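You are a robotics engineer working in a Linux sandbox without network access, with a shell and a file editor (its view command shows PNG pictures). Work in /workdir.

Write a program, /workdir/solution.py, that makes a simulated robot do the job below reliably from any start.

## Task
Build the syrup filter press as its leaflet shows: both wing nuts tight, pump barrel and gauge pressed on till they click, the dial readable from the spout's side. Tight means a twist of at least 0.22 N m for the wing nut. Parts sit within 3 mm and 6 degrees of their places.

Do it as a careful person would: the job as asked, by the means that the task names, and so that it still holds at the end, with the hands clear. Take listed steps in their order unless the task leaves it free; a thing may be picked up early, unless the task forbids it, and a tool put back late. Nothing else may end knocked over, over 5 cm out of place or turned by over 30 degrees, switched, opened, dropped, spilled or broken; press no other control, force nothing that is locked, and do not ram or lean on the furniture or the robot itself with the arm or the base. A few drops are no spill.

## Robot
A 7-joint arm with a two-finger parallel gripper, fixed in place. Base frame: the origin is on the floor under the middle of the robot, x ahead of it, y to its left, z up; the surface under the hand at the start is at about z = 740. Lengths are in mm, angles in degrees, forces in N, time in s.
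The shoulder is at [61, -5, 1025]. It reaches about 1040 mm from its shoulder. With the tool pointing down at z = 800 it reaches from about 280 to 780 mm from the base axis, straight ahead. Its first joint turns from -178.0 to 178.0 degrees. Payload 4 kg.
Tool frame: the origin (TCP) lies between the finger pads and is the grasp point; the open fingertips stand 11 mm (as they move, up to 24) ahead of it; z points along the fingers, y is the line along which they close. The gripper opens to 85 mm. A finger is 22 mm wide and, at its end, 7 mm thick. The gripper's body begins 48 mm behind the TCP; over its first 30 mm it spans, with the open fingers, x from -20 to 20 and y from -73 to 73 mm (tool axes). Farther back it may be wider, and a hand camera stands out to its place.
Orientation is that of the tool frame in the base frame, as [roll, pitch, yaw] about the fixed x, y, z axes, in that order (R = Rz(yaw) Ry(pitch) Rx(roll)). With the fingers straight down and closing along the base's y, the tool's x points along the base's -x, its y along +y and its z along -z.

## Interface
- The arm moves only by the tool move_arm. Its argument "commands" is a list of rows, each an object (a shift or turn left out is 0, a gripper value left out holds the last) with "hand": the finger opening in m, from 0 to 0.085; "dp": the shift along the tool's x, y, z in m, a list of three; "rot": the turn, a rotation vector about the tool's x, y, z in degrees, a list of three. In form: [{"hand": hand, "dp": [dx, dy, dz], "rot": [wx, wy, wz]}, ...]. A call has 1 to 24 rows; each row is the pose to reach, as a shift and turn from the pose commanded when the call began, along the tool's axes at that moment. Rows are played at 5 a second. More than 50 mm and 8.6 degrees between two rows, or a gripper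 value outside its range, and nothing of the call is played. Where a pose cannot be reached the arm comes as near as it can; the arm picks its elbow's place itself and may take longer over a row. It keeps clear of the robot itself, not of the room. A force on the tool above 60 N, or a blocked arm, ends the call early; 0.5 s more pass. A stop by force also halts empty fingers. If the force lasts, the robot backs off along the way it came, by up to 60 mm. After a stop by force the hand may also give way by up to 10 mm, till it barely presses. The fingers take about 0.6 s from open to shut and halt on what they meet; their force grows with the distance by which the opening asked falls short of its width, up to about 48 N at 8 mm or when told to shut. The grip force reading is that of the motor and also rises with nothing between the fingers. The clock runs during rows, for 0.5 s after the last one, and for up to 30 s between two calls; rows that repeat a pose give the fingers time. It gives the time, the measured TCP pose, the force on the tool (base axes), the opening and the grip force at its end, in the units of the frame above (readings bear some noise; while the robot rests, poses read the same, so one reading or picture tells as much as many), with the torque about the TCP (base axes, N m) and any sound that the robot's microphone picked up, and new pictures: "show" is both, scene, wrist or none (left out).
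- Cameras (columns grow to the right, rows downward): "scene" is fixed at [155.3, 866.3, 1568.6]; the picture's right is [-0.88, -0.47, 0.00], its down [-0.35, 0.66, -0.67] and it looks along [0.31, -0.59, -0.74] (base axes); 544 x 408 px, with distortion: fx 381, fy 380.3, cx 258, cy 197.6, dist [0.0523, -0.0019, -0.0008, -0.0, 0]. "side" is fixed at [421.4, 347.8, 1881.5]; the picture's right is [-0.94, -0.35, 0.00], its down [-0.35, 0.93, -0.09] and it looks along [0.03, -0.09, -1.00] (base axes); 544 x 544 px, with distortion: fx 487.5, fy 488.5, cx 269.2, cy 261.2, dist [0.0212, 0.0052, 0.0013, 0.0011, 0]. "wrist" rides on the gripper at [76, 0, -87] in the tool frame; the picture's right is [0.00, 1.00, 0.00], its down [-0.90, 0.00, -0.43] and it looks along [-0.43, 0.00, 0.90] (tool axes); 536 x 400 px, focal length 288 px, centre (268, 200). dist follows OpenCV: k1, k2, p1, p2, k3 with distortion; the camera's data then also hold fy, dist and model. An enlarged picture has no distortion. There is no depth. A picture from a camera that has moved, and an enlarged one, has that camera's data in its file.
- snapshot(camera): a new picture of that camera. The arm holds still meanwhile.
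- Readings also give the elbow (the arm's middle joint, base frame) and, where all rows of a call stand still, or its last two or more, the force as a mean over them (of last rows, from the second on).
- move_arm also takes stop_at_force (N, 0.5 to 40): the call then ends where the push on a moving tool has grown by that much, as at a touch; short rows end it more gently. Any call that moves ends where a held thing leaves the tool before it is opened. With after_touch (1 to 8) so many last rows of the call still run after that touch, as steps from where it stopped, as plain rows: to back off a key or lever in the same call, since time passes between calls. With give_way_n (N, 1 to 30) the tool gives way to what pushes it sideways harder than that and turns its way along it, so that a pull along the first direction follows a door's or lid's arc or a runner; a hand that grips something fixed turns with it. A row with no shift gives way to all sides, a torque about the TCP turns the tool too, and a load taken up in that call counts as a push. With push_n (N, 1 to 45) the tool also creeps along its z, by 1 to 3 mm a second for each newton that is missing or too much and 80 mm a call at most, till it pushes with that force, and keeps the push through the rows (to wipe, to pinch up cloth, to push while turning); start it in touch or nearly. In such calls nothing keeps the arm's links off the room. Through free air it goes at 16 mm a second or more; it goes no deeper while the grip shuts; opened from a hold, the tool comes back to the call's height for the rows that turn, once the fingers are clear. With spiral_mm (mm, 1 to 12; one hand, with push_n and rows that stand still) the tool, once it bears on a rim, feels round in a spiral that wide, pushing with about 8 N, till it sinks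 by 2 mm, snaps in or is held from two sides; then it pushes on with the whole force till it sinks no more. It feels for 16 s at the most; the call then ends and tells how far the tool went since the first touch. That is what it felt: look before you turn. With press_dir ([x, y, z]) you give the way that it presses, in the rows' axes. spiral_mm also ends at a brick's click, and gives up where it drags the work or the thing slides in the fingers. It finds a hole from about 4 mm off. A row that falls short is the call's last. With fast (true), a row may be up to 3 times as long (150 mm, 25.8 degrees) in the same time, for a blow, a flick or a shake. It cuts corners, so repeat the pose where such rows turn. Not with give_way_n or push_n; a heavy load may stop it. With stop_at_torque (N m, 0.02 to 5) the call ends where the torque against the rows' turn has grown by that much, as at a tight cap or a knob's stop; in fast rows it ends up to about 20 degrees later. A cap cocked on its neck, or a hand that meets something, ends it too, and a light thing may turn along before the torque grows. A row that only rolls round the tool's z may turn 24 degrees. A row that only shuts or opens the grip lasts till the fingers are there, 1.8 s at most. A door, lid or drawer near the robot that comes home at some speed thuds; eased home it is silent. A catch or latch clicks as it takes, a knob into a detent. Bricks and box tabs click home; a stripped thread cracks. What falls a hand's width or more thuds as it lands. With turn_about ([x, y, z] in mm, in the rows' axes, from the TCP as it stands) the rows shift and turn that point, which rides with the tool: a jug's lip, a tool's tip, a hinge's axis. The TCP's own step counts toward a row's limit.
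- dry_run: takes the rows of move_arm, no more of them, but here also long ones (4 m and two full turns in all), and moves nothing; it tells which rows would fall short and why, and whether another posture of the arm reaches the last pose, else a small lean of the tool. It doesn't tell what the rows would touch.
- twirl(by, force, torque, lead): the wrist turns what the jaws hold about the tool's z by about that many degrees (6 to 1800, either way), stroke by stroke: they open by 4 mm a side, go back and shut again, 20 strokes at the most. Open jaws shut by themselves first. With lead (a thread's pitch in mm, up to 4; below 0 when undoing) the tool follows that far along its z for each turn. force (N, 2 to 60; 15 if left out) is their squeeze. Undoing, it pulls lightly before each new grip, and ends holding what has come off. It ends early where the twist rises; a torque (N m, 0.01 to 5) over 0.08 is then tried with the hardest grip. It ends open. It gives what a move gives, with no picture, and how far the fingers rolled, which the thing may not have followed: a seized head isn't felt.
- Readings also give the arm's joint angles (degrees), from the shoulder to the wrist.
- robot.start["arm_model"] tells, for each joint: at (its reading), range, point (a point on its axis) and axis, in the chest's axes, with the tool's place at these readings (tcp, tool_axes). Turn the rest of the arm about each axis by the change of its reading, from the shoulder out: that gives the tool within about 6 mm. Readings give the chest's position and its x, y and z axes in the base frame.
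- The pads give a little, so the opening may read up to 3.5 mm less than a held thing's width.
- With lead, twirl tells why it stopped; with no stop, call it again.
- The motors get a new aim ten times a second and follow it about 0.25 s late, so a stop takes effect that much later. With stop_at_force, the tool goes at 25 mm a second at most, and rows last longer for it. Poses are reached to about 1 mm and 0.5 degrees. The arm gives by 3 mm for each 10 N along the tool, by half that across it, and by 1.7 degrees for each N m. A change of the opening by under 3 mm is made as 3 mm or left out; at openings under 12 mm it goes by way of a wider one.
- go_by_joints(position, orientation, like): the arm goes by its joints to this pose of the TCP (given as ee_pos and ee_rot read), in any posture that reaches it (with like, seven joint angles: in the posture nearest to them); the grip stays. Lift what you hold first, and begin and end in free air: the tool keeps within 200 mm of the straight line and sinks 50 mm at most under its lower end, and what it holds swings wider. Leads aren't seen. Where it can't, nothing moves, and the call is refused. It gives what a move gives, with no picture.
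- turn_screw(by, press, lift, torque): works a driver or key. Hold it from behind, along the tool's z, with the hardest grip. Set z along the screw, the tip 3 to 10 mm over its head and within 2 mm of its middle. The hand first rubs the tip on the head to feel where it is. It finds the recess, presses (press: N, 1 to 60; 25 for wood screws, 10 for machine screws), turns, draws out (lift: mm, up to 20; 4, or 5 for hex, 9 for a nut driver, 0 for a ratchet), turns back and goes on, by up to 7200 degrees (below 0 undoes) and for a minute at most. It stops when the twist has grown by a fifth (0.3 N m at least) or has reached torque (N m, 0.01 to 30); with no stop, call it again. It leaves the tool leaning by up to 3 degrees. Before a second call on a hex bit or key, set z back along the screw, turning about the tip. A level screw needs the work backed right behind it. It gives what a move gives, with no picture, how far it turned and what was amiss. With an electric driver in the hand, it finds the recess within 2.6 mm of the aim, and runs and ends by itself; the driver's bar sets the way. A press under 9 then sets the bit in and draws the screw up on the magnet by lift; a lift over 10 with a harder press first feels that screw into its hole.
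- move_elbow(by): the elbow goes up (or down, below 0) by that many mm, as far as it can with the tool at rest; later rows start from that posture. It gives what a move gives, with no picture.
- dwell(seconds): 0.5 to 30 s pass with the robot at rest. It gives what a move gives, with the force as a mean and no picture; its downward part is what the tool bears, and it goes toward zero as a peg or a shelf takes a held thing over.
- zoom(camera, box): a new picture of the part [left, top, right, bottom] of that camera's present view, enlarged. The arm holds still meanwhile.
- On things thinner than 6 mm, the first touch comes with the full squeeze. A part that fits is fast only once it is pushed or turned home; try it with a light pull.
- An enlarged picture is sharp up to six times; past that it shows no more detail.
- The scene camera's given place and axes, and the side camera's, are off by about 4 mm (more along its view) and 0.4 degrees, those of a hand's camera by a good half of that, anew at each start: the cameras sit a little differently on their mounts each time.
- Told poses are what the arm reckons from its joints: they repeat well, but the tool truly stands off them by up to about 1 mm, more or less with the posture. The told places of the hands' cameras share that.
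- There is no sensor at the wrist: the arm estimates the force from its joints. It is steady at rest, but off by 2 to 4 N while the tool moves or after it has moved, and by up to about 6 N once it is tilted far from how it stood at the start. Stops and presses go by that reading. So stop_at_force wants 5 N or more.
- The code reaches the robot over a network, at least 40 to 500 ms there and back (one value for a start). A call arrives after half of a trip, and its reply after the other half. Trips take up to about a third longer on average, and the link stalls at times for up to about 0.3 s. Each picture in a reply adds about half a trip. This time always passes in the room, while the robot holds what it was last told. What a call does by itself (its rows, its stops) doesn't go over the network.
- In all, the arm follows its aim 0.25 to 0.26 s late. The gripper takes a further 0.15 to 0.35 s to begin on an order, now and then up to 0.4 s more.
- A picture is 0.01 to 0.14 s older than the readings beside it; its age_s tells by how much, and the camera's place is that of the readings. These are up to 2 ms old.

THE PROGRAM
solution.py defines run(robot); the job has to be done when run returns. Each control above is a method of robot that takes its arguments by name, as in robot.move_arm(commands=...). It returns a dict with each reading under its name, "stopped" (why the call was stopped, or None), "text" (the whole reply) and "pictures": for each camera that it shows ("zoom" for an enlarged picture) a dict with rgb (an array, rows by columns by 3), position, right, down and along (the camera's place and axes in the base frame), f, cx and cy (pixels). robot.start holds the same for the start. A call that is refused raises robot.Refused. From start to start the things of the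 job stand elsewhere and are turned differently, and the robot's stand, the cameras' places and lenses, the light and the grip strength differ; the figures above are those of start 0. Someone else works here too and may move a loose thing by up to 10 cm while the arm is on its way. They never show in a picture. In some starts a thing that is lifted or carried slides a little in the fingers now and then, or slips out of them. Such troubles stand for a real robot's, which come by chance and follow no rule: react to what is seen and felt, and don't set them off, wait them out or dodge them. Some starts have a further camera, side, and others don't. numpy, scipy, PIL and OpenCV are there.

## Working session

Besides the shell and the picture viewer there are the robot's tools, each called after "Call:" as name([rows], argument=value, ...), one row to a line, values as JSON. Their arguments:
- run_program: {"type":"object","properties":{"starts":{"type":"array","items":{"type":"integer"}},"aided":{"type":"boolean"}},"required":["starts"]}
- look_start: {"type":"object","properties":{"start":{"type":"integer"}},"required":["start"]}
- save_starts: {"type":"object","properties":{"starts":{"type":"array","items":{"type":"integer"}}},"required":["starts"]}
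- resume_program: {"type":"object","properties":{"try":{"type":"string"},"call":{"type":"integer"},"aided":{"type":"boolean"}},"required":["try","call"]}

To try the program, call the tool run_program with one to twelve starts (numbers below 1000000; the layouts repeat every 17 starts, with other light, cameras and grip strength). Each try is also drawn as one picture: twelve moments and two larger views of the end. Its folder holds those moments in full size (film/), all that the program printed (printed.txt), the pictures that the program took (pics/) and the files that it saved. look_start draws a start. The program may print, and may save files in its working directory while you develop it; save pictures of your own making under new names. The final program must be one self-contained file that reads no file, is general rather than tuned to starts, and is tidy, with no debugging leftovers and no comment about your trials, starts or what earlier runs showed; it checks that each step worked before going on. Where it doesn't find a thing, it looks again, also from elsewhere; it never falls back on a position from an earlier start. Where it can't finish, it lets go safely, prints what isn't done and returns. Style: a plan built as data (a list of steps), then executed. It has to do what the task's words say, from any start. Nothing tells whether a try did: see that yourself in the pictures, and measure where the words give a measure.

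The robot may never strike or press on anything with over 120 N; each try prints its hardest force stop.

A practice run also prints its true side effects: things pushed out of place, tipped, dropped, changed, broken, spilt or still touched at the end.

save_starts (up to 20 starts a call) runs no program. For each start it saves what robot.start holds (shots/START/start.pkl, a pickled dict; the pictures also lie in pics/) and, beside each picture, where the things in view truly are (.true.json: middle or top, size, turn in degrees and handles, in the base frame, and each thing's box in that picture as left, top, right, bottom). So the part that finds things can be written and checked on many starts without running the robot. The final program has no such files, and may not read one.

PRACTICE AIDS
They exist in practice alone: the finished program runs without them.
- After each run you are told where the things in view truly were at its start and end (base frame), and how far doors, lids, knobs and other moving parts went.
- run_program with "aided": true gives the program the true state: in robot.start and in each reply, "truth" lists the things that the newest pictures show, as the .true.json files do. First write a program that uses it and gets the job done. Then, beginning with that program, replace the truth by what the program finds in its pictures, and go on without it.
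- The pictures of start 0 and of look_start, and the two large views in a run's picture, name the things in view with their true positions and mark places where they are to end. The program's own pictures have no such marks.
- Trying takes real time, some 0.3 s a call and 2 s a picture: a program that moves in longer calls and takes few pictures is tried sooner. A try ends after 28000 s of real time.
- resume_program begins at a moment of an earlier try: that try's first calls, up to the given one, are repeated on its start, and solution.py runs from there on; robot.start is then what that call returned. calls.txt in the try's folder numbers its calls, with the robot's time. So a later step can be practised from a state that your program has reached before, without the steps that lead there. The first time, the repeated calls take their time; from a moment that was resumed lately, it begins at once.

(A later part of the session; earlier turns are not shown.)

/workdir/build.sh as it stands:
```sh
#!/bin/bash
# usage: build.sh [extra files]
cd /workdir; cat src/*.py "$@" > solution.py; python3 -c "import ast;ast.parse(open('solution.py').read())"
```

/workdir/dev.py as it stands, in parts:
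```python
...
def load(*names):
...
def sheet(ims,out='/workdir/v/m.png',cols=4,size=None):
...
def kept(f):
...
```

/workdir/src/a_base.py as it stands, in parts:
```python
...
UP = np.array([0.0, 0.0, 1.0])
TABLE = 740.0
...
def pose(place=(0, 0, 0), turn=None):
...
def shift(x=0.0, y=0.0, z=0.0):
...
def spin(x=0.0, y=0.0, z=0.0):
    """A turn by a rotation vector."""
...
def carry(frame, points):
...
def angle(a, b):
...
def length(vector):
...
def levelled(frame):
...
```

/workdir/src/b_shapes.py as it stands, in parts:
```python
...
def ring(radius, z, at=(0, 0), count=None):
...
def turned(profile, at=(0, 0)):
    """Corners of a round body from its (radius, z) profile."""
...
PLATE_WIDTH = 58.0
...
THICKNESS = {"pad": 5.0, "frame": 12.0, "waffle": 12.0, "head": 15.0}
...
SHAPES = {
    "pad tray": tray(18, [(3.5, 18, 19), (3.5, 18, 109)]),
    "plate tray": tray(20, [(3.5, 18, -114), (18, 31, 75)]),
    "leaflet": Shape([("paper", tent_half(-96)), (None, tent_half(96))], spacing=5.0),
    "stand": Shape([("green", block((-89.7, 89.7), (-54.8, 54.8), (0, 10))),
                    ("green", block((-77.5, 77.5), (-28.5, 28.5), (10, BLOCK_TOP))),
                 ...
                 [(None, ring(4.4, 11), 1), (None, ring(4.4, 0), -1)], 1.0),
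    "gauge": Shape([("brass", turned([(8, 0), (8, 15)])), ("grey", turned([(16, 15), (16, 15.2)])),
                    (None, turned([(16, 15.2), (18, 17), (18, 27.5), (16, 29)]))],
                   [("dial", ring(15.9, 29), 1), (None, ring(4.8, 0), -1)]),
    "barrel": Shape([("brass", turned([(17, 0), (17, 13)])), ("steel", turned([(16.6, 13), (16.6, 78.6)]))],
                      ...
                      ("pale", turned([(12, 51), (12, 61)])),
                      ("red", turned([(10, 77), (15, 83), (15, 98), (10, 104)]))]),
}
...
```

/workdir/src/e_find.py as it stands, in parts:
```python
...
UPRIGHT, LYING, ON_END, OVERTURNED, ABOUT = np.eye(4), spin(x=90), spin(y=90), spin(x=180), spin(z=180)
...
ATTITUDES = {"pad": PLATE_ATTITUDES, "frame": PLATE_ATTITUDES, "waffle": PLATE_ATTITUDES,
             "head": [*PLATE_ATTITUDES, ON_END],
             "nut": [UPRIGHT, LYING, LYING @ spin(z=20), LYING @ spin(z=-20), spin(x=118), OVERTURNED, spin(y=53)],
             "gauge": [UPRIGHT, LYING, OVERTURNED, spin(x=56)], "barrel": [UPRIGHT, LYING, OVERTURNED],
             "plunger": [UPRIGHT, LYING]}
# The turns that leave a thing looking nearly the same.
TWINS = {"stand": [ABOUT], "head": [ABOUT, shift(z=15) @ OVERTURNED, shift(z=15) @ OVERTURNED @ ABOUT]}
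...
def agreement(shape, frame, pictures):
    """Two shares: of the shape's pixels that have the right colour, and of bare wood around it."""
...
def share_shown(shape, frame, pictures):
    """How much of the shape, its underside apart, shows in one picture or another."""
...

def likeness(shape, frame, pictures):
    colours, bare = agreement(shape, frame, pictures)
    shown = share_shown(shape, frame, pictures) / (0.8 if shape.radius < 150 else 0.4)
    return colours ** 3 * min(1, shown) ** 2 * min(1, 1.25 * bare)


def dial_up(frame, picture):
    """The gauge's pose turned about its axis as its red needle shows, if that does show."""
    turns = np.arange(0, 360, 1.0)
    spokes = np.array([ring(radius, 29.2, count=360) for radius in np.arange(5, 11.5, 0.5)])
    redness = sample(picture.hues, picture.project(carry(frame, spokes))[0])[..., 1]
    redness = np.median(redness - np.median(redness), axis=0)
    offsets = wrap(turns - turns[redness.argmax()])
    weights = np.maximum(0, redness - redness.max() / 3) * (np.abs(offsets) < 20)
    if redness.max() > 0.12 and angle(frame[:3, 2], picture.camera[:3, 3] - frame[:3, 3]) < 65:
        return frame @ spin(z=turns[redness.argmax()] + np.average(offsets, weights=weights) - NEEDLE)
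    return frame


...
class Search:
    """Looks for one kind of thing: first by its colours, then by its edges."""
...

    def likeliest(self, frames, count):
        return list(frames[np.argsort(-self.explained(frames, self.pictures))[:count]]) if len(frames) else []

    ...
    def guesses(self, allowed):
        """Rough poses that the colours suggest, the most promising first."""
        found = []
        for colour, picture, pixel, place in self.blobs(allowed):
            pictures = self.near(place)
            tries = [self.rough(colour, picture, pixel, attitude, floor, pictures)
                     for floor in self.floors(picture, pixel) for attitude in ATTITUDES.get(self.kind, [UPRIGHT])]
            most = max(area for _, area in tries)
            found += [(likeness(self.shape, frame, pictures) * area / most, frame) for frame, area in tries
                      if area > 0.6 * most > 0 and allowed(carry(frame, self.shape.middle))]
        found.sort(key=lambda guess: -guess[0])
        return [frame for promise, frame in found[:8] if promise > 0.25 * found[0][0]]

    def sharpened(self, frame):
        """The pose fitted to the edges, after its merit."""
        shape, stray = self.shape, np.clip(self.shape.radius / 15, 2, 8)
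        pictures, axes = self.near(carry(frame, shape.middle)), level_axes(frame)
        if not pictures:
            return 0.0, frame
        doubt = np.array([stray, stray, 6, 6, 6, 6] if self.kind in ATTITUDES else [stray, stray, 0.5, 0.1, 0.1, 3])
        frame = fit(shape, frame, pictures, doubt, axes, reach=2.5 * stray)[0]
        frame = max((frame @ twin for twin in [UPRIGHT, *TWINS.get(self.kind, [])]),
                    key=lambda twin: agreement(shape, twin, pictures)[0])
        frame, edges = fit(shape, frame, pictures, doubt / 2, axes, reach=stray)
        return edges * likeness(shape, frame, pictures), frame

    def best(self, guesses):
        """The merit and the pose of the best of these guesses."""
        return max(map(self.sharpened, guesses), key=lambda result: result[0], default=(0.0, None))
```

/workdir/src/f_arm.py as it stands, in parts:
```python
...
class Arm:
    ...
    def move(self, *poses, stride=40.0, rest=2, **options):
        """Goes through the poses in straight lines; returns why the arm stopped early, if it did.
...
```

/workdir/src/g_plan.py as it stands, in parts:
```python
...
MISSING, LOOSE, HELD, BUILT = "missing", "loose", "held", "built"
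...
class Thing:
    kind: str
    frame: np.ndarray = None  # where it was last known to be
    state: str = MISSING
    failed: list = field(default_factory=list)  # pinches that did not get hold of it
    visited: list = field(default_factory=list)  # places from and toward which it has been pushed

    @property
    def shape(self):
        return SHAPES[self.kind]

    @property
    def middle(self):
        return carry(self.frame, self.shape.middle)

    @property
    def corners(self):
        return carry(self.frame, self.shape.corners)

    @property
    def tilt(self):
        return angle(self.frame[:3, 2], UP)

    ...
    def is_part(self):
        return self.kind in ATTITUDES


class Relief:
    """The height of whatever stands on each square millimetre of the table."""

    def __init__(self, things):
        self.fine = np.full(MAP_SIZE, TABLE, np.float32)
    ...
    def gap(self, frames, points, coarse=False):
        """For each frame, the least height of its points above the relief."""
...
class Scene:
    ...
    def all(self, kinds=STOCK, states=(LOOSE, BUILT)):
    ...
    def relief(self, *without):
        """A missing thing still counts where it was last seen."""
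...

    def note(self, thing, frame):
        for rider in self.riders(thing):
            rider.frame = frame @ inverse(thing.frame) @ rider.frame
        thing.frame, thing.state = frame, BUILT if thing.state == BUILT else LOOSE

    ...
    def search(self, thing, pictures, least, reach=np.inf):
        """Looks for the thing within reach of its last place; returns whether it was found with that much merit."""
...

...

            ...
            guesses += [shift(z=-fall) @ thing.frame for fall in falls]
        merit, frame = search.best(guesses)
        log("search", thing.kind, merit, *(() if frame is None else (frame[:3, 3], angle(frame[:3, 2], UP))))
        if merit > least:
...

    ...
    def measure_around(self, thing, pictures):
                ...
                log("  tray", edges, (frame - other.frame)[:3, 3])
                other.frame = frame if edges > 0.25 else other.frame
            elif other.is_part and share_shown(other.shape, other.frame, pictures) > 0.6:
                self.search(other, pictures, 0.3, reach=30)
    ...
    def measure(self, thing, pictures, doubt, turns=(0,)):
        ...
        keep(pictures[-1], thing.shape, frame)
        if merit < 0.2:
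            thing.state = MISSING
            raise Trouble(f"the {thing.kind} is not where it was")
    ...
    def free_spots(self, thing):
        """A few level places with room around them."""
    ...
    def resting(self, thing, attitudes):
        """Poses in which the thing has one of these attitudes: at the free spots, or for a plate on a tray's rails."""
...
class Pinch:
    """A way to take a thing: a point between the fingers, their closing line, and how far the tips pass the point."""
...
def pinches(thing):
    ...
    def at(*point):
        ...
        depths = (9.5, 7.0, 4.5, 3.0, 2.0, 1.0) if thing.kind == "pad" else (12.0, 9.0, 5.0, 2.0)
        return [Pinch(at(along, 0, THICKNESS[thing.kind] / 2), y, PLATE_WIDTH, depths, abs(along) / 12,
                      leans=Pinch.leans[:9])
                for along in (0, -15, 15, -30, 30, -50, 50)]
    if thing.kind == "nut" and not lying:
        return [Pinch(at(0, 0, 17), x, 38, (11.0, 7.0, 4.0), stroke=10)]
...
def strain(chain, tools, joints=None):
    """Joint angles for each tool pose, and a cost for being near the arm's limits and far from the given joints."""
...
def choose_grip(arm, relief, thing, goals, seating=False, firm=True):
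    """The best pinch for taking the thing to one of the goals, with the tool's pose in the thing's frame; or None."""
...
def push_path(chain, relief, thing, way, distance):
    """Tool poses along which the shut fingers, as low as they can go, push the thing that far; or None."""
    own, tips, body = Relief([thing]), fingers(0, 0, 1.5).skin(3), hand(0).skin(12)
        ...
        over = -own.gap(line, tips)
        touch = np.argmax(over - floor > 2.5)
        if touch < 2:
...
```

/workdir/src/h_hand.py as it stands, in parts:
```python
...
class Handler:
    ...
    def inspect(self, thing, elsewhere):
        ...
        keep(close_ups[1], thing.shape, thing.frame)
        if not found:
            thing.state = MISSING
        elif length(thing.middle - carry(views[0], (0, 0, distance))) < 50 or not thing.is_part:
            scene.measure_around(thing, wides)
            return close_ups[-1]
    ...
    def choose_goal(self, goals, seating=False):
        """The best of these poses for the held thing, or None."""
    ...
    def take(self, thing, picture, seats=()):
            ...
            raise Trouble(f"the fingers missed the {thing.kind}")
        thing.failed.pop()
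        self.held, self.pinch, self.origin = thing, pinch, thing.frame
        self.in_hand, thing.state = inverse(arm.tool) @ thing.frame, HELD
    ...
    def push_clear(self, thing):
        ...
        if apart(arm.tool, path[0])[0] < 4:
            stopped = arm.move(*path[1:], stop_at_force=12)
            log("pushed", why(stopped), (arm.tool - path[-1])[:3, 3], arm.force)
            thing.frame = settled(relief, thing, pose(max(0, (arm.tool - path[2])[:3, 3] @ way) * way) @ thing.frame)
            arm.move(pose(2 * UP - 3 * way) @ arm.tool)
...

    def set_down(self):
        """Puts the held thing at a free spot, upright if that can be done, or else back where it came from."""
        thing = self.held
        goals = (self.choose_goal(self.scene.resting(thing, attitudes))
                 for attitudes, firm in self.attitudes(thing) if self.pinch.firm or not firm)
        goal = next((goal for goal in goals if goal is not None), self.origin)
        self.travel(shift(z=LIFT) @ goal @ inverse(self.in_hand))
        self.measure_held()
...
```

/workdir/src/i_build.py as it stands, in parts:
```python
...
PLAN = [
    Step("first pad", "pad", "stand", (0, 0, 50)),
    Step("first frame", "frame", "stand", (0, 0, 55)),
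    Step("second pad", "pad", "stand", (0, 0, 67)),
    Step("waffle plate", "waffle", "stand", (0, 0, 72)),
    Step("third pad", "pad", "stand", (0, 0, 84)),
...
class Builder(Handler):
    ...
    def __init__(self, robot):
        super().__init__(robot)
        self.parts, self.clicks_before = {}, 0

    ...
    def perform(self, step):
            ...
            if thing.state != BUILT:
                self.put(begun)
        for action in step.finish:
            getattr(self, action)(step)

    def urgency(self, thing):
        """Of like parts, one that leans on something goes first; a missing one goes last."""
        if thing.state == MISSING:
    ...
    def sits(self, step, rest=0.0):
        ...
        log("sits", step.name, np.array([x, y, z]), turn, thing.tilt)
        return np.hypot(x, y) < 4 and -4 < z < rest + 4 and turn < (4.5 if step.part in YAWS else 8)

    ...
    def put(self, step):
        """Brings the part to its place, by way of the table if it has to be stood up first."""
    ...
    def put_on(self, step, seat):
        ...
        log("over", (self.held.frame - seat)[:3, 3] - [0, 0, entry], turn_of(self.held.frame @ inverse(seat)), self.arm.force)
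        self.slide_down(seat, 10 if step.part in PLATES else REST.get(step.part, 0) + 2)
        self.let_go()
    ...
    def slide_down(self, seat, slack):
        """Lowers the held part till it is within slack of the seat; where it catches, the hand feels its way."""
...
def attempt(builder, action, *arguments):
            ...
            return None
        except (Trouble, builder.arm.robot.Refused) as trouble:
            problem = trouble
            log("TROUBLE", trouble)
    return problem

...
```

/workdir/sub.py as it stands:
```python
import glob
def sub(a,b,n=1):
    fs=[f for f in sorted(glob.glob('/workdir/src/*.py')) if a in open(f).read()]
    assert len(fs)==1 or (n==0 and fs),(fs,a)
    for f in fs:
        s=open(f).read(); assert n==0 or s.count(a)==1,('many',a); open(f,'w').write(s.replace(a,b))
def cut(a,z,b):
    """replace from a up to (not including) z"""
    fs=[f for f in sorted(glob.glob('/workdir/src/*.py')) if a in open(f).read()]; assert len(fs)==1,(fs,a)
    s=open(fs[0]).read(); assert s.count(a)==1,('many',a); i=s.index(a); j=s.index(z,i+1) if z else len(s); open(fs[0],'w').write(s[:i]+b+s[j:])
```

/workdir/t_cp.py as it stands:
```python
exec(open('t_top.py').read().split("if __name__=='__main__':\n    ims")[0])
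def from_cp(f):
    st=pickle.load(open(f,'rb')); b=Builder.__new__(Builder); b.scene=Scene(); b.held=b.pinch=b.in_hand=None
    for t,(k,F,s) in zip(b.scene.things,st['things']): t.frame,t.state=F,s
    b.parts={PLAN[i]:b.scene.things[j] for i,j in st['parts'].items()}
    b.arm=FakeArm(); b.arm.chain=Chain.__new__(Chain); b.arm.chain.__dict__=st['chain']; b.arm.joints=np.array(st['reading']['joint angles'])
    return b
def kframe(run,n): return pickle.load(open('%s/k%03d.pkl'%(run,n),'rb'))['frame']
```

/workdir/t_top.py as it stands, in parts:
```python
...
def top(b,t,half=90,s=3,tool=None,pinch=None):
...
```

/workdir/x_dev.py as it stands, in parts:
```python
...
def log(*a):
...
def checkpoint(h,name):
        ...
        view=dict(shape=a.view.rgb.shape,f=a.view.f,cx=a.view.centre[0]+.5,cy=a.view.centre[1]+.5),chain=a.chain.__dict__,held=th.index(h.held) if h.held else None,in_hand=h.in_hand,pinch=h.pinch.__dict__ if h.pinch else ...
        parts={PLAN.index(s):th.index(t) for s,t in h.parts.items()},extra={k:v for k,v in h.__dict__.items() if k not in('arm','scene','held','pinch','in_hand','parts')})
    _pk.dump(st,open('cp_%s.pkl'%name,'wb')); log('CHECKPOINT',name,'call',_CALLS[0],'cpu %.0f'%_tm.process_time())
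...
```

```bash
cd /workdir && export OMP_NUM_THREADS=1; cat > /tmp/p2.py <<'E'
from sub import *
sub('''("brass", turned([(8, 0), (8, 15)])), ("grey", turned([(16, 15), (16, 15.2)])),
                    (None, turned([(16, 15.2), (18, 17), (18, 27.5), (16, 29)]))],
                   [("dial", ring(15.9, 29), 1), (None, ring(4.8, 0), -1)]),''','''("brass", turned([(8, 0), (8, 13)])), ("grey", turned([(16, 13), (16, 13.2)])),
                    (None, turned([(16, 13.2), (18, 15.4), (18, 27.5), (16, 29)]))],
                   [("dial", ring(15.9, 29), 1), (None, ring(4.4, 0), -1)]),''')
sub('''turned([(10, 77), (15, 83), (15, 98), (10, 104)])''','''turned([(10, 78), (13.5, 80), (15, 83), (15, 95), (13.5, 100.5), (10, 104)])''')
sub('''             "gauge": [UPRIGHT, LYING, OVERTURNED, spin(x=56)], "barrel": [UPRIGHT, LYING, OVERTURNED],
             "plunger": [UPRIGHT, LYING]}''','''             "gauge": [spin(x=tilt) for tilt in (0, 28, 56, 90, 120, 150, 180)],
             "barrel": [spin(x=tilt) for tilt in (0, 45, 70, 90, 110, 135, 180)],
             "plunger": [spin(x=tilt) for tilt in (0, 45, 70, 90, 110, 180)]}''')
sub('''# The turns that leave''','''# How much of a thing has to show for it to be fully believed, where that is less than usual.
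MOSTLY_HIDDEN = {"plunger": 0.45, "leaflet": 0.4, "pad tray": 0.4, "plate tray": 0.4}
# The turns that leave''')
cut('def likeness(','def dial_up','')
sub('''    def likeliest(self''','''    def likeness(self, frame, pictures):
        colours, bare = agreement(self.shape, frame, pictures)
        shown = share_shown(self.shape, frame, pictures) / MOSTLY_HIDDEN.get(self.kind, 0.8)
        return colours ** 3 * min(1, shown) ** 2 * min(1, 1.25 * bare)

    def likeliest(self''')
sub('(likeness(self.shape, frame, pictures) * area','(self.likeness(frame, pictures) * area')
sub('edges * likeness(shape, frame, pictures), frame','edges * self.likeness(frame, pictures), frame')
cut('''
    def best(self, guesses)''',None,'')
sub('''        merit, frame = search.best(guesses)
''','''        merit, frame = max(map(search.sharpened, guesses), key=lambda found: found[0] * thing.trust(found[1]),
                           default=(0.0, None))
''')
sub('''    visited: list = field(default_factory=list)  # places from and toward which it has been pushed
''','''    visited: list = field(default_factory=list)  # places from and toward which it has been pushed
    mirages: list = field(default_factory=list)  # places where a close look did not show it
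''')
sub('''        return self.kind in ATTITUDES

''','''        return self.kind in ATTITUDES

    def trust(self, frame):
        """Less than 1 for a pose near which the thing has been looked for in vain."""
        return 0.6 ** sum(length((carry(frame, self.shape.middle) - place)[:2]) < 30 for place in self.mirages)

''')
sub('''        if not found:
            thing.state = MISSING
''','''        if not found:
            thing.state = MISSING
            thing.mirages.append(thing.middle)
''')
sub('''        thing.failed.pop()
''','''        thing.failed, thing.visited, thing.mirages = [], [], []
''')
sub('''    def note(self, thing, frame):
''','''    def note(self, thing, frame):
        if not thing.is_part:
            frame = levelled(shift(z=TABLE - frame[2, 3]) @ frame)
''')
sub('''        if merit < 0.2:
            thing.state = MISSING''','''        if merit < 0.13:
            thing.state = MISSING''')
sub('np.hypot(x, y) < 4 and -4 < z < rest + 4','np.hypot(x, y) < 4 and -5 < z < rest + 4')
E
python3 /tmp/p2.py; cat t_top.py; cat t_drop.py; grep -n "CHECKPOINT t" runs/021_start46/log.txt | awk '$2>700 && $2<1200'
```

```text
exec(open('t_plan.py').read().split("if __name__")[0])
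def top(b,t,half=90,s=3,tool=None,pinch=None):
    R=b.scene.relief().fine; c=cells(t.middle)
    h=R[c[0]-half:c[0]+half,c[1]-half:c[1]+half]
    im=cv2.applyColorMap(np.uint8(np.clip((h-738)*5,0,255)),cv2.COLORMAP_TURBO)[...,::-1]
    im=cv2.resize(im,None,fx=s,fy=s,interpolation=cv2.INTER_NEAREST).copy()
    d=unit(np.array([60,0])-t.middle[:2]); p=np.array([half*s]*2); q=(p+d[::-1]*half*s*.9).astype(int)
    cv2.line(im,tuple(((p+q)//2).tolist()),tuple(q.tolist()),(255,255,255),1)
    if tool is not None:
        P=carry(tool,fingers(pinch.width,pinch.stroke).skin(2)); P=P[P[:,2]<P[:,2].min()+8]
        for u in (P[:,:2]-t.middle[:2]+half)*s: cv2.circle(im,(int(u[1]),int(u[0])),1,(255,255,255),-1)
    return im
if __name__=='__main__':
    ims=[]
    for a in sys.argv[1:]:
        i,k=a.split(':'); b=world(int(i)); t=max(b.scene.all((k,)),key=lambda t:(t.tilt>30,length(t.middle[:2])))
        for step in PLAN[:8]:
            c=[u for u in b.scene.all((step.part,),(LOOSE,))]
            if c: c[0].frame,c[0].state=b.seats(step)[0],BUILT
        g=b.plan_grip(t,())
        im=top(b,t,tool=g and t.frame@g[1],pinch=g and g[0]); cv2.putText(im,a+' '+desc(b,t,g),(4,16),0,.6,(255,255,255),2); ims.append(im)
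    sheet(ims,cols=min(4,len(ims)),size=(360,360))
exec(open('t_top.py').read().split("if __name__=='__main__':\n    ims")[0])
def fall(relief,t,F,tilts=True):
    sk=t.shape.skin(3); piv=pose(carry(F,t.shape.middle)); best=np.zeros(2)
    for step in ((12,4,1.5) if tilts else (0,)):
        for _ in range(4):
            opts=[best+step*np.array([a,b]) for a in(-1,0,1) for b in (-1,0,1)]
            fr=[piv@spin(o[0],o[1],0)@inverse(piv)@F for o in opts]; g=relief.gap(fr,sk); best=opts[g.argmax()]
    return shift(z=-g.max())@fr[g.argmax()]
if __name__=='__main__':
  seed=int(sys.argv[1]); N=int(sys.argv[2]); kinds=sys.argv[3].split(','); ims=[]
  for n in range(seed,seed+N):
    rnd=np.random.default_rng(n); i=n%17; b=world(i); k=kinds[rnd.integers(len(kinds))]
    nb=rnd.integers(0,8) if k in PLATES else 8
    t=b.scene.all((k,))[-1]
    for step in PLAN[:nb]:
        c=[u for u in b.scene.all((step.part,),(LOOSE,)) if u is not t]
        if c: c[0].frame,c[0].state=b.seats(step)[0],BUILT
    R=b.scene.relief(t); m0=t.middle
    while 1:
        p=m0+(b.scene.stand.middle-m0)*rnd.uniform(0,1)+rnd.normal(size=3)*25
        att=UPRIGHT if k in PLATES else ATTITUDES[k][rnd.integers(1,min(5,len(ATTITUDES[k])))]
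        F=fall(R,t,pose([*p[:2],1000])@spin(z=rnd.uniform(0,360))@att@pose(-t.shape.middle),k in PLATES)
        zc=carry(F,t.shape.corners)[:,2].min()
        if zc<TABLE+(32 if k in PLATES else 7) and R.height(carry(F,t.shape.middle))<TABLE+45: break
    t.frame=F; s='%d L%d %s tilt %.0f:'%(n,i,k,t.tilt); t0=time.time(); first=top(b,t,half=150,s=1); ok=False
    for it in range(6):
        g=b.plan_grip(t,())
        if g: s+=' '+desc(b,t,g); ok=True; break
        others=[o for o in b.scene.neighbours(t,80) if o.is_part]
        if any(b.plan_grip(t,(),[o]) and b.plan_grip(o,()) for o in others): s+=' CLEAR'; ok=True; break
        for cost,way,d in pushes(b.arm,b.scene,t):
            path=push_path(b.arm.chain,R,t,way,d)
            if path is not None: break
            s+=' (x)'
        else: s+=' NOPUSH'; break
        s+=' push %d c%.1f'%(d,cost); t.visited+=[t.middle,t.middle+d*way]; t.frame=fall(R,t,settled(R,t,pose(d*way)@t.frame),k in PLATES)
    if it or not ok: print(s,'OK' if ok else 'FAIL','%.0fs'%(time.time()-t0),flush=True)
    if not ok: cv2.putText(first,str(n),(4,16),0,.6,(255,255,255),2); ims.append(first)
  if ims: sheet(ims,out='v/m%d.png'%seed,cols=min(5,len(ims)))
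294:  786 CHECKPOINT t6 call 503 cpu 269
423: 1149 CHECKPOINT t7 call 750 cpu 341
```

```bash
cd /workdir && export OMP_NUM_THREADS=1; cat > /tmp/p3.py <<'E'
from sub import *
cut('''        touch = np.argmax(over - floor > 2.5)''',None,'''        for first in np.flatnonzero(over[2:] - floor[2:] > 2.5):
            last = min(first + 2 + distance // 3, len(line) - 1)
            lift = max(floor[first:last + 1].max(), over[first + 2:first + 5].max() - 14)
            if over[first] < lift < over[first + 2] - 2.5:
                path = shift(z=lift) @ line[[first, last]]
                if own.gap(path[0], body)[0] > 0 and np.isfinite(strain(chain, path)[1]).all():
                    return path
    return None
''')
sub('''"""Tool poses along which the shut fingers, as low as they can go, push the thing that far; or None."""''',
 '''"""Two tool poses between which the shut fingers, as low as they can go, push the thing that far; or None."""''')
sub('''            stopped = arm.move(*path[1:], stop_at_force=12)''','''            stopped = arm.move(path[1], stride=4, stop_at_force=12)''')
sub('''pose(max(0, (arm.tool - path[2])[:3, 3] @ way) * way)''','''pose(max(0, (arm.tool - path[0])[:3, 3] @ way - 6) * way)''')
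cut('''        return [Pinch(at(along, 0, THICKNESS''','''    if thing.kind == "nut" and not lying''','''        ways = [Pinch(at(along, 0, THICKNESS[thing.kind] / 2), y, PLATE_WIDTH, depths, abs(along) / 12, leans=Pinch.leans[:9])
                for along in (0, -15, 15, -30, 30, -50, 50)]
        bars = [Pinch(at(along, side * 24.5, 6), y, 9, (5.0, 2.0), 6, leans=Pinch.leans[:7])
                for side in (-1, 1) for along in (0, -22, 22)]
        return ways + bars if thing.kind == "frame" else ways
''')
E
python3 /tmp/p3.py; cat > /tmp/t.py <<'E'
import sys; sys.path.insert(0,'/workdir')
exec(open('t_cp.py').read())
b=from_cp('runs/021_start46/cp_t6.pkl'); t=b.parts[PLAN[8]]; t.frame=kframe('runs/021_start46',119); t.state=LOOSE
sp=b.scene.free_spots(t); print(np.array(sp))
R=b.scene.relief(t)
for s in sp:
    G0=[g for g in b.scene.resting(t,[pose(turn=t.frame[:3,:3])]) if length((carry(g,t.shape.middle)-s)[:2])<2]
    t0=time.time(); print(s,[int(choose_grip(b.arm,R,Thing('nut',g),g[None]) is not None) for g in G0],time.time()-t0)
im=top(b,t,half=280,s=1)
for s in sp: cv2.circle(im,(int(s[1]-t.middle[1]+280),int(s[0]-t.middle[0]+280)),5,(255,255,255),-1)
sheet([im],cols=1)
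E
python3 /tmp/t.py
```

```text
[[427.   401.   743.54]
 [376.   282.   740.  ]
 [426.   471.   743.57]
 [550.   308.   740.  ]]
[427.   401.   743.54] [1, 1, 1, 1, 1, 1, 1, 1, 1, 1, 1, 1] 0.5563726425170898
[376. 282. 740.] [1, 1, 0, 1, 1, 1, 1, 1, 0, 1, 1, 1] 0.3279151916503906
[426.   471.   743.57] [1, 1, 1, 1, 1, 1, 1, 1, 1, 1, 1, 1] 0.4630701541900635
[550. 308. 740.] [0, 1, 1, 1, 0, 0, 0, 1, 1, 1, 0, 0] 0.23941373825073242
```

View /workdir/v/m.png

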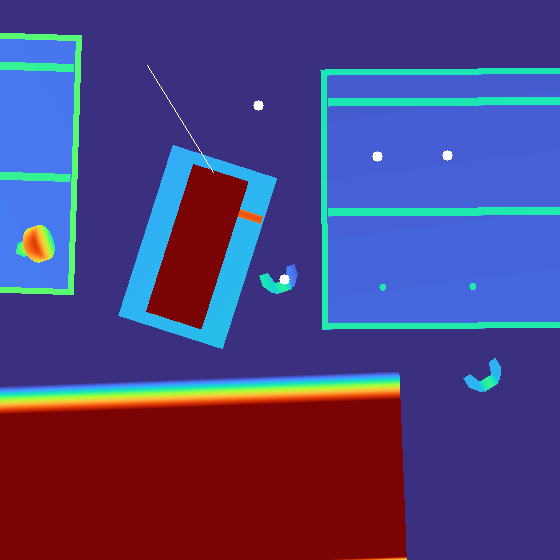

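```bash
cd /workdir && export OMP_NUM_THREADS=1; cat > /tmp/p4.py <<'E'
from sub import *
sub('''                other.frame = frame if edges > 0.25 else other.frame
''','''                if edges > 0.25:
                    self.note(other, frame)
''')
sub('''        goals = (self.choose_goal(self.scene.resting(thing, attitudes))
                 for attitudes, firm in self.attitudes(thing) if self.pinch.firm or not firm)
        goal = next((goal for goal in goals if goal is not None), self.origin)
''','''        goal = next((goal for goal in map(self.choose_goal, self.resting_places()) if goal is not None), self.origin)
''')
sub('''    def set_down(self):''','''    def resting_places(self):
        """Sets of poses in which to set the held thing down; those in which it can be taken firmly come first."""
        thing, relief = self.held, self.scene.relief()
        for attitudes, firm in self.attitudes(thing):
            if self.pinch.firm or not firm:
                frames = self.scene.resting(thing, attitudes)
                yield frames[[bool(choose_grip(self.arm, relief, Thing(thing.kind, frame), frame[None])) for frame in frames]]
                yield frames

    def set_down(self):''')
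sub('''                self.put(begun)
        for action in step.finish:
            getattr(self, action)(step)
''','''                self.put(begun)
            if begun not in self.finished:
                for action in begun.finish:
                    getattr(self, action)(begun)
                self.finished.add(begun)
''')
sub('''        self.parts, self.clicks_before = {}, 0''','''        self.parts, self.finished, self.clicks_before = {}, set(), 0''')
sub('''        self.slide_down(seat, 10 if''','''        self.finished.discard(step)
        self.slide_down(seat, 10 if''')
sub('''        except (Trouble, builder.arm.robot.Refused) as trouble:
            problem = trouble
            log("TROUBLE", trouble)
''','''        except Exception as trouble:  # whatever went wrong, the arm must not be left in the middle of a move
            problem = trouble
            log("TROUBLE", trouble if isinstance(trouble, Trouble) else __import__("traceback").format_exc())
''')
E
python3 /tmp/p4.py; sed -i 's/    h.parts={PLAN\[i\]:th\[j\] for i,j in st\[.parts.\].items()}/&; h.finished={s for s in list(h.parts)[:-1]}/' x_dev.py; sed -i "s/,extra={k:v for k,v in h.__dict__.items() if k not in('arm','scene','held','pinch','in_hand','parts')})/)/" x_dev.py; grep -n "finished\|parts={" x_dev.py | cut -c1-200; cat t_find.py | head -40; (python3 t_find.py 0 1 3 5 6 7 > /tmp/f1.txt & python3 t_find.py 8 9 10 13 14 15 > /tmp/f2.txt; wait); cat /tmp/f1.txt /tmp/f2.txt | cut -c1-170
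```

```text
36:        parts={PLAN.index(s):th.index(t) for s,t in h.parts.items()})
47:    h.parts={PLAN[i]:th[j] for i,j in st['parts'].items()}; h.finished={s for s in list(h.parts)[:-1]}
from dev import *
load('a_base','b_shapes','c_kin','d_pic','e_find','g_plan')
D=datasets(); cal=pickle.load(open('cal.pkl','rb'))
NM=dict(NAMES); NM.update({'press plate tray':'plate tray','filter pad tray':'pad tray'})
MER={}
def log(*a):
    if a[0]=='search' and len(a)>3: MER[tuple(a[3].round(2))]=a[2]
def keep(*a): pass
def mk(p,st):
    q=told(p,cal.get(st,np.eye(4))); q.hand=[(fingers(85),p['tool'],1.0),(hand(85,True),p['tool'],2.0)]; q.screens=list(q.hand); return q
def survey(st):
    d=data(D[st]); pics=[mk(p,st) for p in d['pics'] if p['tag']=='survey']
    hue=table_hue(pics)
    for p in pics: p.balance(hue)
    return d,pics,hue
if __name__=='__main__':
  for st in map(int,sys.argv[1:]):
    d,pics,hue=survey(st); out='%d %s'%(st,hue); T0=time.time()
    sc=Scene(); sc.take_stock(pics,(.45,.3,.1))
    for t in sc.things:
        k=t.kind
        if t.state==MISSING: out+='\n  %s NONE'%k; continue
        F=t.frame; m=MER[tuple(F[:3,3].round(2))]
        tr=[u for u in d['truth'] if NM[u['name']]==k]
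        if not tr: continue
        u=min(tr,key=lambda u:length(u['centre']-t.middle))
        e=t.middle-u['centre']; ye=wrap(heading(F[:3,0])-u['yaw']); ye=ye if k in('stand','head','pad tray','plate tray','leaflet','barrel') and u['tilt']+(k!='barrel')*90>60 else 0 if k in('gauge','plunger','barrel') else wrap(2*ye)/2
        bad=length(e[:2])>6 or abs(e[2])>6 or abs(ye)>6 or abs(t.tilt-u['tilt'])>6 or m<.25
        if bad or len(sys.argv)==2: out+='\n  %-10s m%.2f d%s yaw %.0f tilt %.0f/%d'%(k,m,(t.middle-u['centre']).round(1),wrap(heading(F[:3,0])-u['yaw']),t.tilt,u['tilt'])
    if len(sys.argv)==2: draw_all(pics[0::2]+pics[1::2],sc.all())
    print(out,'total %.0f'%(time.time()-T0))Traceback (most recent call last):
  File "/workdir/t_find.py", line 23, in <module>
    F=t.frame; m=MER[tuple(F[:3,3].round(2))]
                 ~~~^^^^^^^^^^^^^^^^^^^^^^^^^
KeyError: (np.float64(261.69), np.float64(470.6), np.float64(740.0))
Traceback (most recent call last):
  File "/workdir/t_find.py", line 23, in <module>
    F=t.frame; m=MER[tuple(F[:3,3].round(2))]
                 ~~~^^^^^^^^^^^^^^^^^^^^^^^^^
KeyError: (np.float64(543.2), np.float64(211.52), np.float64(740.0))
```

```bash
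cd /workdir && export OMP_NUM_THREADS=1; sed -i 's/MER\[tuple(a\[3\].round(2))\]/MER[tuple(a[3][:2].round(2))]/; s/MER\[tuple(F\[:3,3\].round(2))\]/MER[tuple(F[:2,3].round(2))]/' t_find.py; (python3 t_find.py 0 1 3 5 6 7 > /tmp/f1.txt & python3 t_find.py 8 9 10 13 14 15 > /tmp/f2.txt; wait); cat /tmp/f1.txt /tmp/f2.txt | cut -c1-170
```

```text
0 [ 0.26 -0.46]
  nut        m0.27 d[ 2.4 -2.4  5.4] yaw 174 tilt 55/0 total 65
1 [ 0.29 -0.56] total 53
3 [ 0.22 -0.45]
  nut        m0.66 d[-1.6 -2.7  7.8] yaw 1 tilt 93/90 total 49
5 [ 0.24 -0.48]
  waffle     m0.68 d[-1.7 -1.7 -6.3] yaw 180 tilt 2/0
  gauge      m0.49 d[0.9 2.4 8.1] yaw 159 tilt 25/0
  nut        m0.42 d[1.3 1.  0.9] yaw -178 tilt 8/0 total 76
6 [ 0.25 -0.5 ]
  pad        m0.69 d[-2.1  0.7  7.3] yaw 0 tilt 5/0 total 63
7 [ 0.26 -0.47]
  waffle     m0.53 d[-1.7 -2.3 -0.1] yaw -180 tilt 37/0
  frame      m0.56 d[-2.8 -1.4 -4.8] yaw -0 tilt 2/10
  gauge      m0.59 d[-4.1 -4.3 12.6] yaw -168 tilt 24/0 total 53
8 [ 0.29 -0.5 ]
  waffle     m0.45 d[18.8  9.8 56.7] yaw 9 tilt 48/0
  gauge      m0.54 d[ 0.1  1.7 14.1] yaw -28 tilt 3/0 total 57
9 [ 0.25 -0.49]
  waffle     m0.60 d[-3.5  0.2 -9. ] yaw 180 tilt 2/0 total 54
10 [ 0.24 -0.48]
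  plunger    m0.62 d[ 1.4  2.7 -6.3] yaw 79 tilt 0/0
  barrel     m0.50 d[2.4 3.  9.6] yaw 0 tilt 89/90
  nut        m0.38 d[ 1.1  0.5 -6.4] yaw 1 tilt 2/0 total 58
13 [ 0.25 -0.49]
  pad        m0.76 d[ 1.5 -0.8  8.1] yaw 180 tilt 2/0
  pad        m0.73 d[ 1.1 -0.3  7.1] yaw -0 tilt 4/0
  pad        m0.68 d[ 2.2  0.1 11.7] yaw -0 tilt 6/0
  nut        m0.62 d[ 0.4 -1.8  8.6] yaw 1 tilt 91/90 total 68
14 [ 0.3  -0.53]
  pad        m0.78 d[ 2.9  3.7 10.2] yaw 0 tilt 3/0
  pad        m0.58 d[ 3.1  5.7 13.2] yaw -0 tilt 5/0
  pad        m0.57 d[4.8 4.6 0.4] yaw -0 tilt 8/0
  barrel     m0.47 d[ 4.4 -0.5  8.7] yaw -1 tilt 85/90
  gauge      m0.45 d[1.1 2.6 1.7] yaw 39 tilt 23/0
  nut        m0.60 d[ 4.6  4.8 -2.6] yaw -3 tilt 86/90 total 61
15 [ 0.26 -0.48] total 62
```

```bash
cd /workdir && export OMP_NUM_THREADS=1; (python3 t_k.py 021_start46 196+197 198+199 | cut -c1-90 | sort -s -k1,1r | head -8 ; python3 t_k.py 021_start49 194+195 197+198 208+209 210+211| awk '/gauge/{print; n=0; next} {print}' | python3 -c "
import sys
B=[]
for l in sys.stdin:
    if 'gauge' in l: B.append([l.strip()])
    else: B[-1].append(l.strip())
for b in B: print(b[0], sorted(b[1:],reverse=True)[:2])" ) & (python3 t_k.py 021_start48 265+266 267+268 |python3 -c "
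import sys
B=[]
for l in sys.stdin:
    if 'gauge' in l: B.append([l.strip()])
    else: B[-1].append(l.strip())
for b in B: print(b[0], sorted(b[1:],reverse=True)[:2])"; python3 t_k.py 021_start50 327+328 | head -3;  python3 t_k.py 021_start47 332+333 | tail -2); wait
```

```text
198+199 gauge 1.8s
196+197 gauge 2.0s
   0.55 [480.18  47.31 772.09] 179.7  from [479.62  47.44 777.  ] 180
   0.54 [480.18  47.31 772.1 ] 179.7  from [479.78  47.5  777.  ] 180
   0.54 [480.18  47.3  772.14] 179.7  from [479.74  47.96 777.  ] 180
   0.43 [480.1   47.26 774.31] 179.9  from [478.18  48.75 777.  ] 180
   0.43 [480.09  47.27 774.31] 179.9  from [478.09  48.88 777.  ] 180
   0.42 [480.11  47.26 774.32] 179.8  from [478.4   48.83 777.  ] 180
265+266 gauge 2.5s ['0.53 [626.18 128.77 767.74] 179.7  from [627.29 126.23 777.  ] 180', '0.53 [626.18 128.76 767.77] 179.7  from [627.4  126.11 777.  ] 180']
267+268 gauge 2.2s ['0.48 [626.36 129.16 768.24] 179.7  from [629.01 130.68 777.  ] 180', '0.48 [626.35 129.17 768.26] 179.8  from [628.98 130.77 777.  ] 180']
327+328 barrel 2.7s
   0.34 [ 657.84 -172.37  756.76] 91.3  from [ 660.   -175.09  765.  ] 90
   0.34 [ 657.83 -172.33  756.71] 91.2  from [ 660.18 -174.62  765.  ] 90
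332+333 plunger 0.2s
   0.66 [512.21 174.53 878.98] 0.1  from [512.07 173.96 878.53] 0
194+195 gauge 1.3s ['0.65 [469.49 349.96 753.25] 35.4  from [469.02 349.42 751.76] 28', '0.64 [469.43 349.94 753.21] 35.3  from [468.29 348.86 751.76] 28']
197+198 gauge 1.9s ['0.26 [450.81 344.15 744.77] 3.3  from [452.54 344.94 748.  ] 0', '0.25 [450.47 346.13 743.89] 1.1  from [452.57 345.25 748.  ] 0']
208+209 gauge 1.6s ['0.39 [528.67 292.53 776.91] 179.8  from [529.77 292.13 777.  ] 180', '0.38 [528.68 292.54 776.92] 179.8  from [529.72 292.4  777.  ] 180']
210+211 gauge 2.2s ['0.50 [527.8  292.75 774.59] 179.6  from [527.31 294.   777.  ] 180', '0.50 [527.8  292.74 774.53] 179.6  from [527.38 293.9  777.  ] 180']
```

```bash
cd /workdir && export OMP_NUM_THREADS=1; python3 t_k.py 021_start49 197+198 201+202 | cut -c1-80; cp v/m.png v/m1.png; python3 t_m.py 021_start50:327,328,333,334 | cut -c1-150; python3 -c "
import cv2,numpy as np
a=cv2.imread('v/m1.png'); b=cv2.imread('v/m.png'); b=cv2.resize(b,(a.shape[1],b.shape[0]*a.shape[1]//b.shape[1]))
cv2.imwrite('v/m1.png',np.vstack([a,b]))"
```

```text
197+198 gauge 1.9s
   0.25 [450.35 346.23 743.95] 1.3  from [452.68 345.3  748.  ] 0
   0.25 [450.47 346.13 743.89] 1.1  from [452.57 345.25 748.  ] 0
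   0.26 [450.81 344.15 744.77] 3.3  from [452.54 344.94 748.  ] 0
   0.06 [445.69 337.85 748.45] 26.6  from [444.53 337.47 751.76] 28
   0.07 [446.09 339.45 749.22] 24.2  from [444.48 337.89 751.76] 28
   0.04 [455.58 355.01 746.37] 29.2  from [456.41 354.   751.76] 28
   0.25 [449.03 344.65 744.08] 4.2  from [450.84 344.22 744.79] 3
201+202 gauge 1.9s
   0.26 [447.01 347.72 745.29] 2.2  from [448.68 348.79 748.  ] 0
   0.26 [446.98 347.72 745.76] 2.5  from [448.63 348.29 748.  ] 0
   0.26 [447.03 347.74 745.84] 2.4  from [448.75 348.47 748.  ] 0
   0.26 [447.38 348.08 745.64] 2.1  from [449.21 347.7  748.  ] 0
   0.70 [455.9  340.57 750.77] 30.2  from [454.96 338.14 751.76] 28
   0.70 [455.94 340.58 750.78] 30.3  from [457.24 338.55 751.76] 28
   0.19 [437.54 346.66 747.29] 30.9  from [435.79 347.37 751.76] 28
   0.25 [449.63 356.53 749.  ] 27.1  from [451.17 358.7  751.76] 28
   0.26 [446.84 347.64 745.74] 2.8  from [447.   348.15 745.42] 3
021_start50 327  steel 0.82 -0.28..0.02 -0.25..-0.03 0.14..0.51; brass 0.95 -0.55..-0.10 -0.02..0.23 -0.84..-0.17;
021_start50 328  steel 0.84 -0.32..0.41 -0.26..-0.02 0.13..0.53; black 0.75 -0.66..-0.33 -0.15..-0.04 0.21..0.40; brass 0.86 -0.55..0.29 -0.06..0.21 -
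021_start50 333  steel 0.89 -0.29..0.11 -0.25..-0.08 0.28..0.52; brass 0.94 -0.53..0.17 -0.05..0.17 -0.46..-0.20;
021_start50 334  steel 0.91 -0.28..0.42 -0.26..-0.09 0.32..0.53; brass 0.97 -0.49..0.31 -0.07..0.14 -0.40..-0.11;
```

View /workdir/v/m1.png

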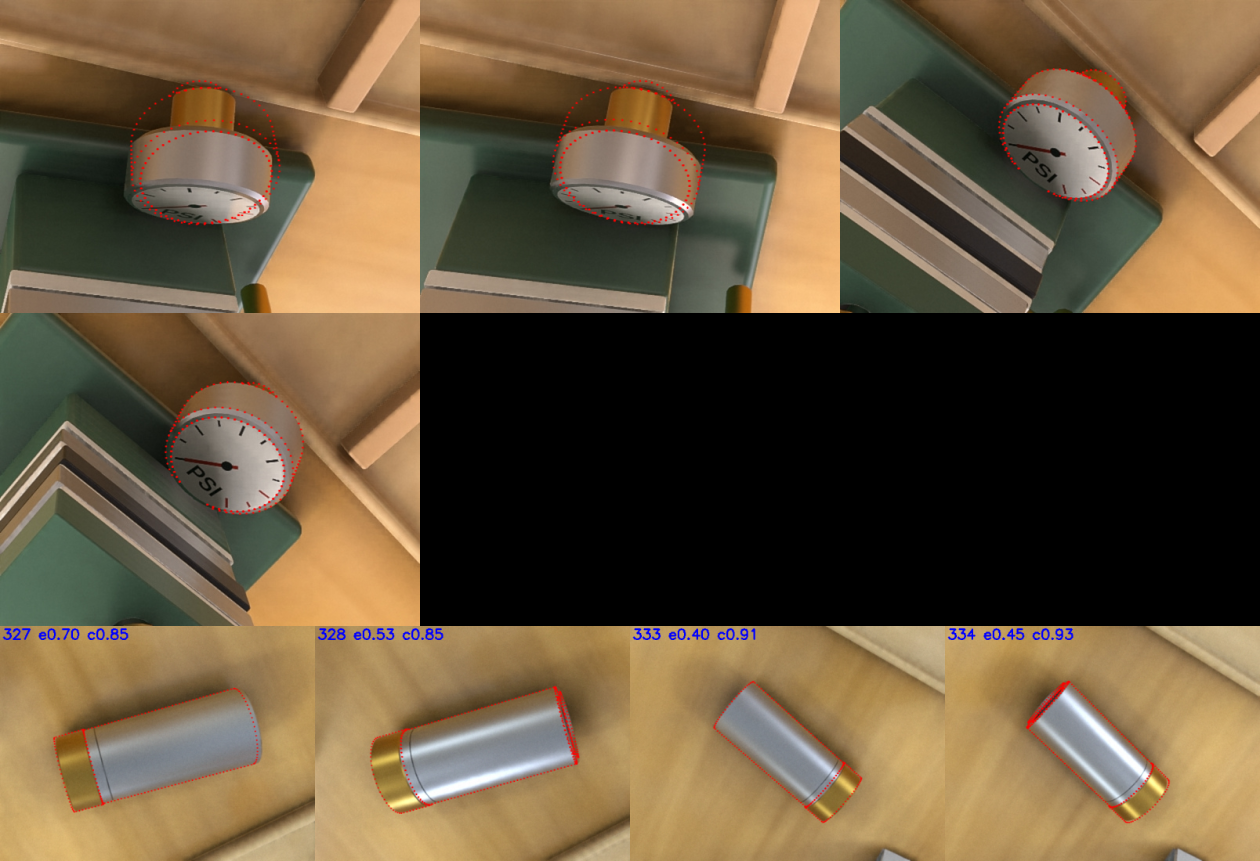

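```bash
cd /workdir && export OMP_NUM_THREADS=1; cat > t_gk.py <<'E'
# full search on many kept pairs: t_gk.py kind run:a+b ...
from dev import *
load('a_base','b_shapes','c_kin','d_pic','e_find','g_plan')
for a in sys.argv[1:]:
    r,n=a.split(':'); run=sorted(glob.glob('runs/*'+r))[-1]
    K=[kept('%s/k%03d.pkl'%(run,int(i))) for i in (n,int(n)+1)]; d=K[-1][1]; P=[k[0] for k in K]; k=d['kind']; mid=carry(d['frame'],SHAPES[k].middle)
    S=Search(k,SHAPES[k],P,Relief([])); R=sorted([S.sharpened(F) for F in S.guesses(lambda p:length((p-mid)[:2])<60)],key=lambda r:-r[0])
    print(a.split('start')[1],*['%.2f z%.0f t%.0f'%(m,F[2,3],angle(F[:3,2],UP)) for m,F in R[:1]],end=' | ',flush=True)
print()
E
L="021_start49:197 021_start49:201 021_start49:194 021_start49:208 021_start49:185 021_start46:191 021_start46:196 021_start46:200 021_start46:205 021_start48:265 021_start48:252 021_start50:323 021_start50:315"; python3 t_gk.py $L; python3 - <<'E'
from sub import *
sub('(None, turned([(16, 13.2)','("steel", turned([(16, 13.2)')
E
python3 t_gk.py $L
```

```text
49:197 0.25 z744 t1 | 49:201 0.70 z751 t30 | 49:194 0.65 z753 t35 | 49:208 0.39 z777 t180 | 49:185 0.65 z746 t0 | 46:191 0.64 z753 t58 | 46:196 0.55 z772 t180 | 46:200 0.09 z753 t28 | 46:205 0.08 z750 t25 | 48:265 0.53 z768 t180 | 48:252 0.66 z745 t1 | 50:323 | 50:315 0.65 z746 t0 | 
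49:197 0.61 z750 t30 | 49:201 0.68 z751 t30 | 49:194 0.60 z753 t35 | 49:208 0.40 z777 t180 | 49:185 0.63 z746 t0 | 46:191 0.59 z753 t58 | 46:196 0.56 z772 t180 | 46:200 0.05 z776 t174 | 46:205 0.05 z775 t177 | 48:265 0.54 z768 t180 | 48:252 0.65 z745 t1 | 50:323 | 50:315 0.63 z746 t0 | 
```

```bash
cd /workdir && export OMP_NUM_THREADS=1; (timeout 500 python3 t_drop.py 100 30 pad,pad,frame,waffle,head > /tmp/d1.txt 2>&1 & timeout 500 python3 t_drop.py 200 40 nut,gauge,barrel,plunger > /tmp/d2.txt 2>&1; wait); cut -c1-130 /tmp/d1.txt /tmp/d2.txt
```

```text
104 L2 waffle tilt 55: push 30 c-1.0 w58/14 OK 4s
105 L3 pad tilt 81: push 75 c0.5 w58/0 OK 4s
112 L10 pad tilt 55: push 30 c-1.0 w58/13 OK 4s
118 L16 pad tilt 57: push 30 c-1.0 push 30 c-1.0 w58/4 OK 4s
121 L2 pad tilt 69: push 30 c-1.0 w58/36 OK 4s
207 L3 nut tilt 90: push 15 c-0.5 w11*/19 OK 3s
214 L10 nut tilt 90: push 15 c-0.5 (x) push 30 c1.5 w11*/45 OK 6s
223 L2 gauge tilt 90: push 30 c0.5 w29*/9 OK 2s
```

```bash
cd /workdir && ./build.sh x_dev.py && grep -c "DROP" solution.py
```

```text
0
```

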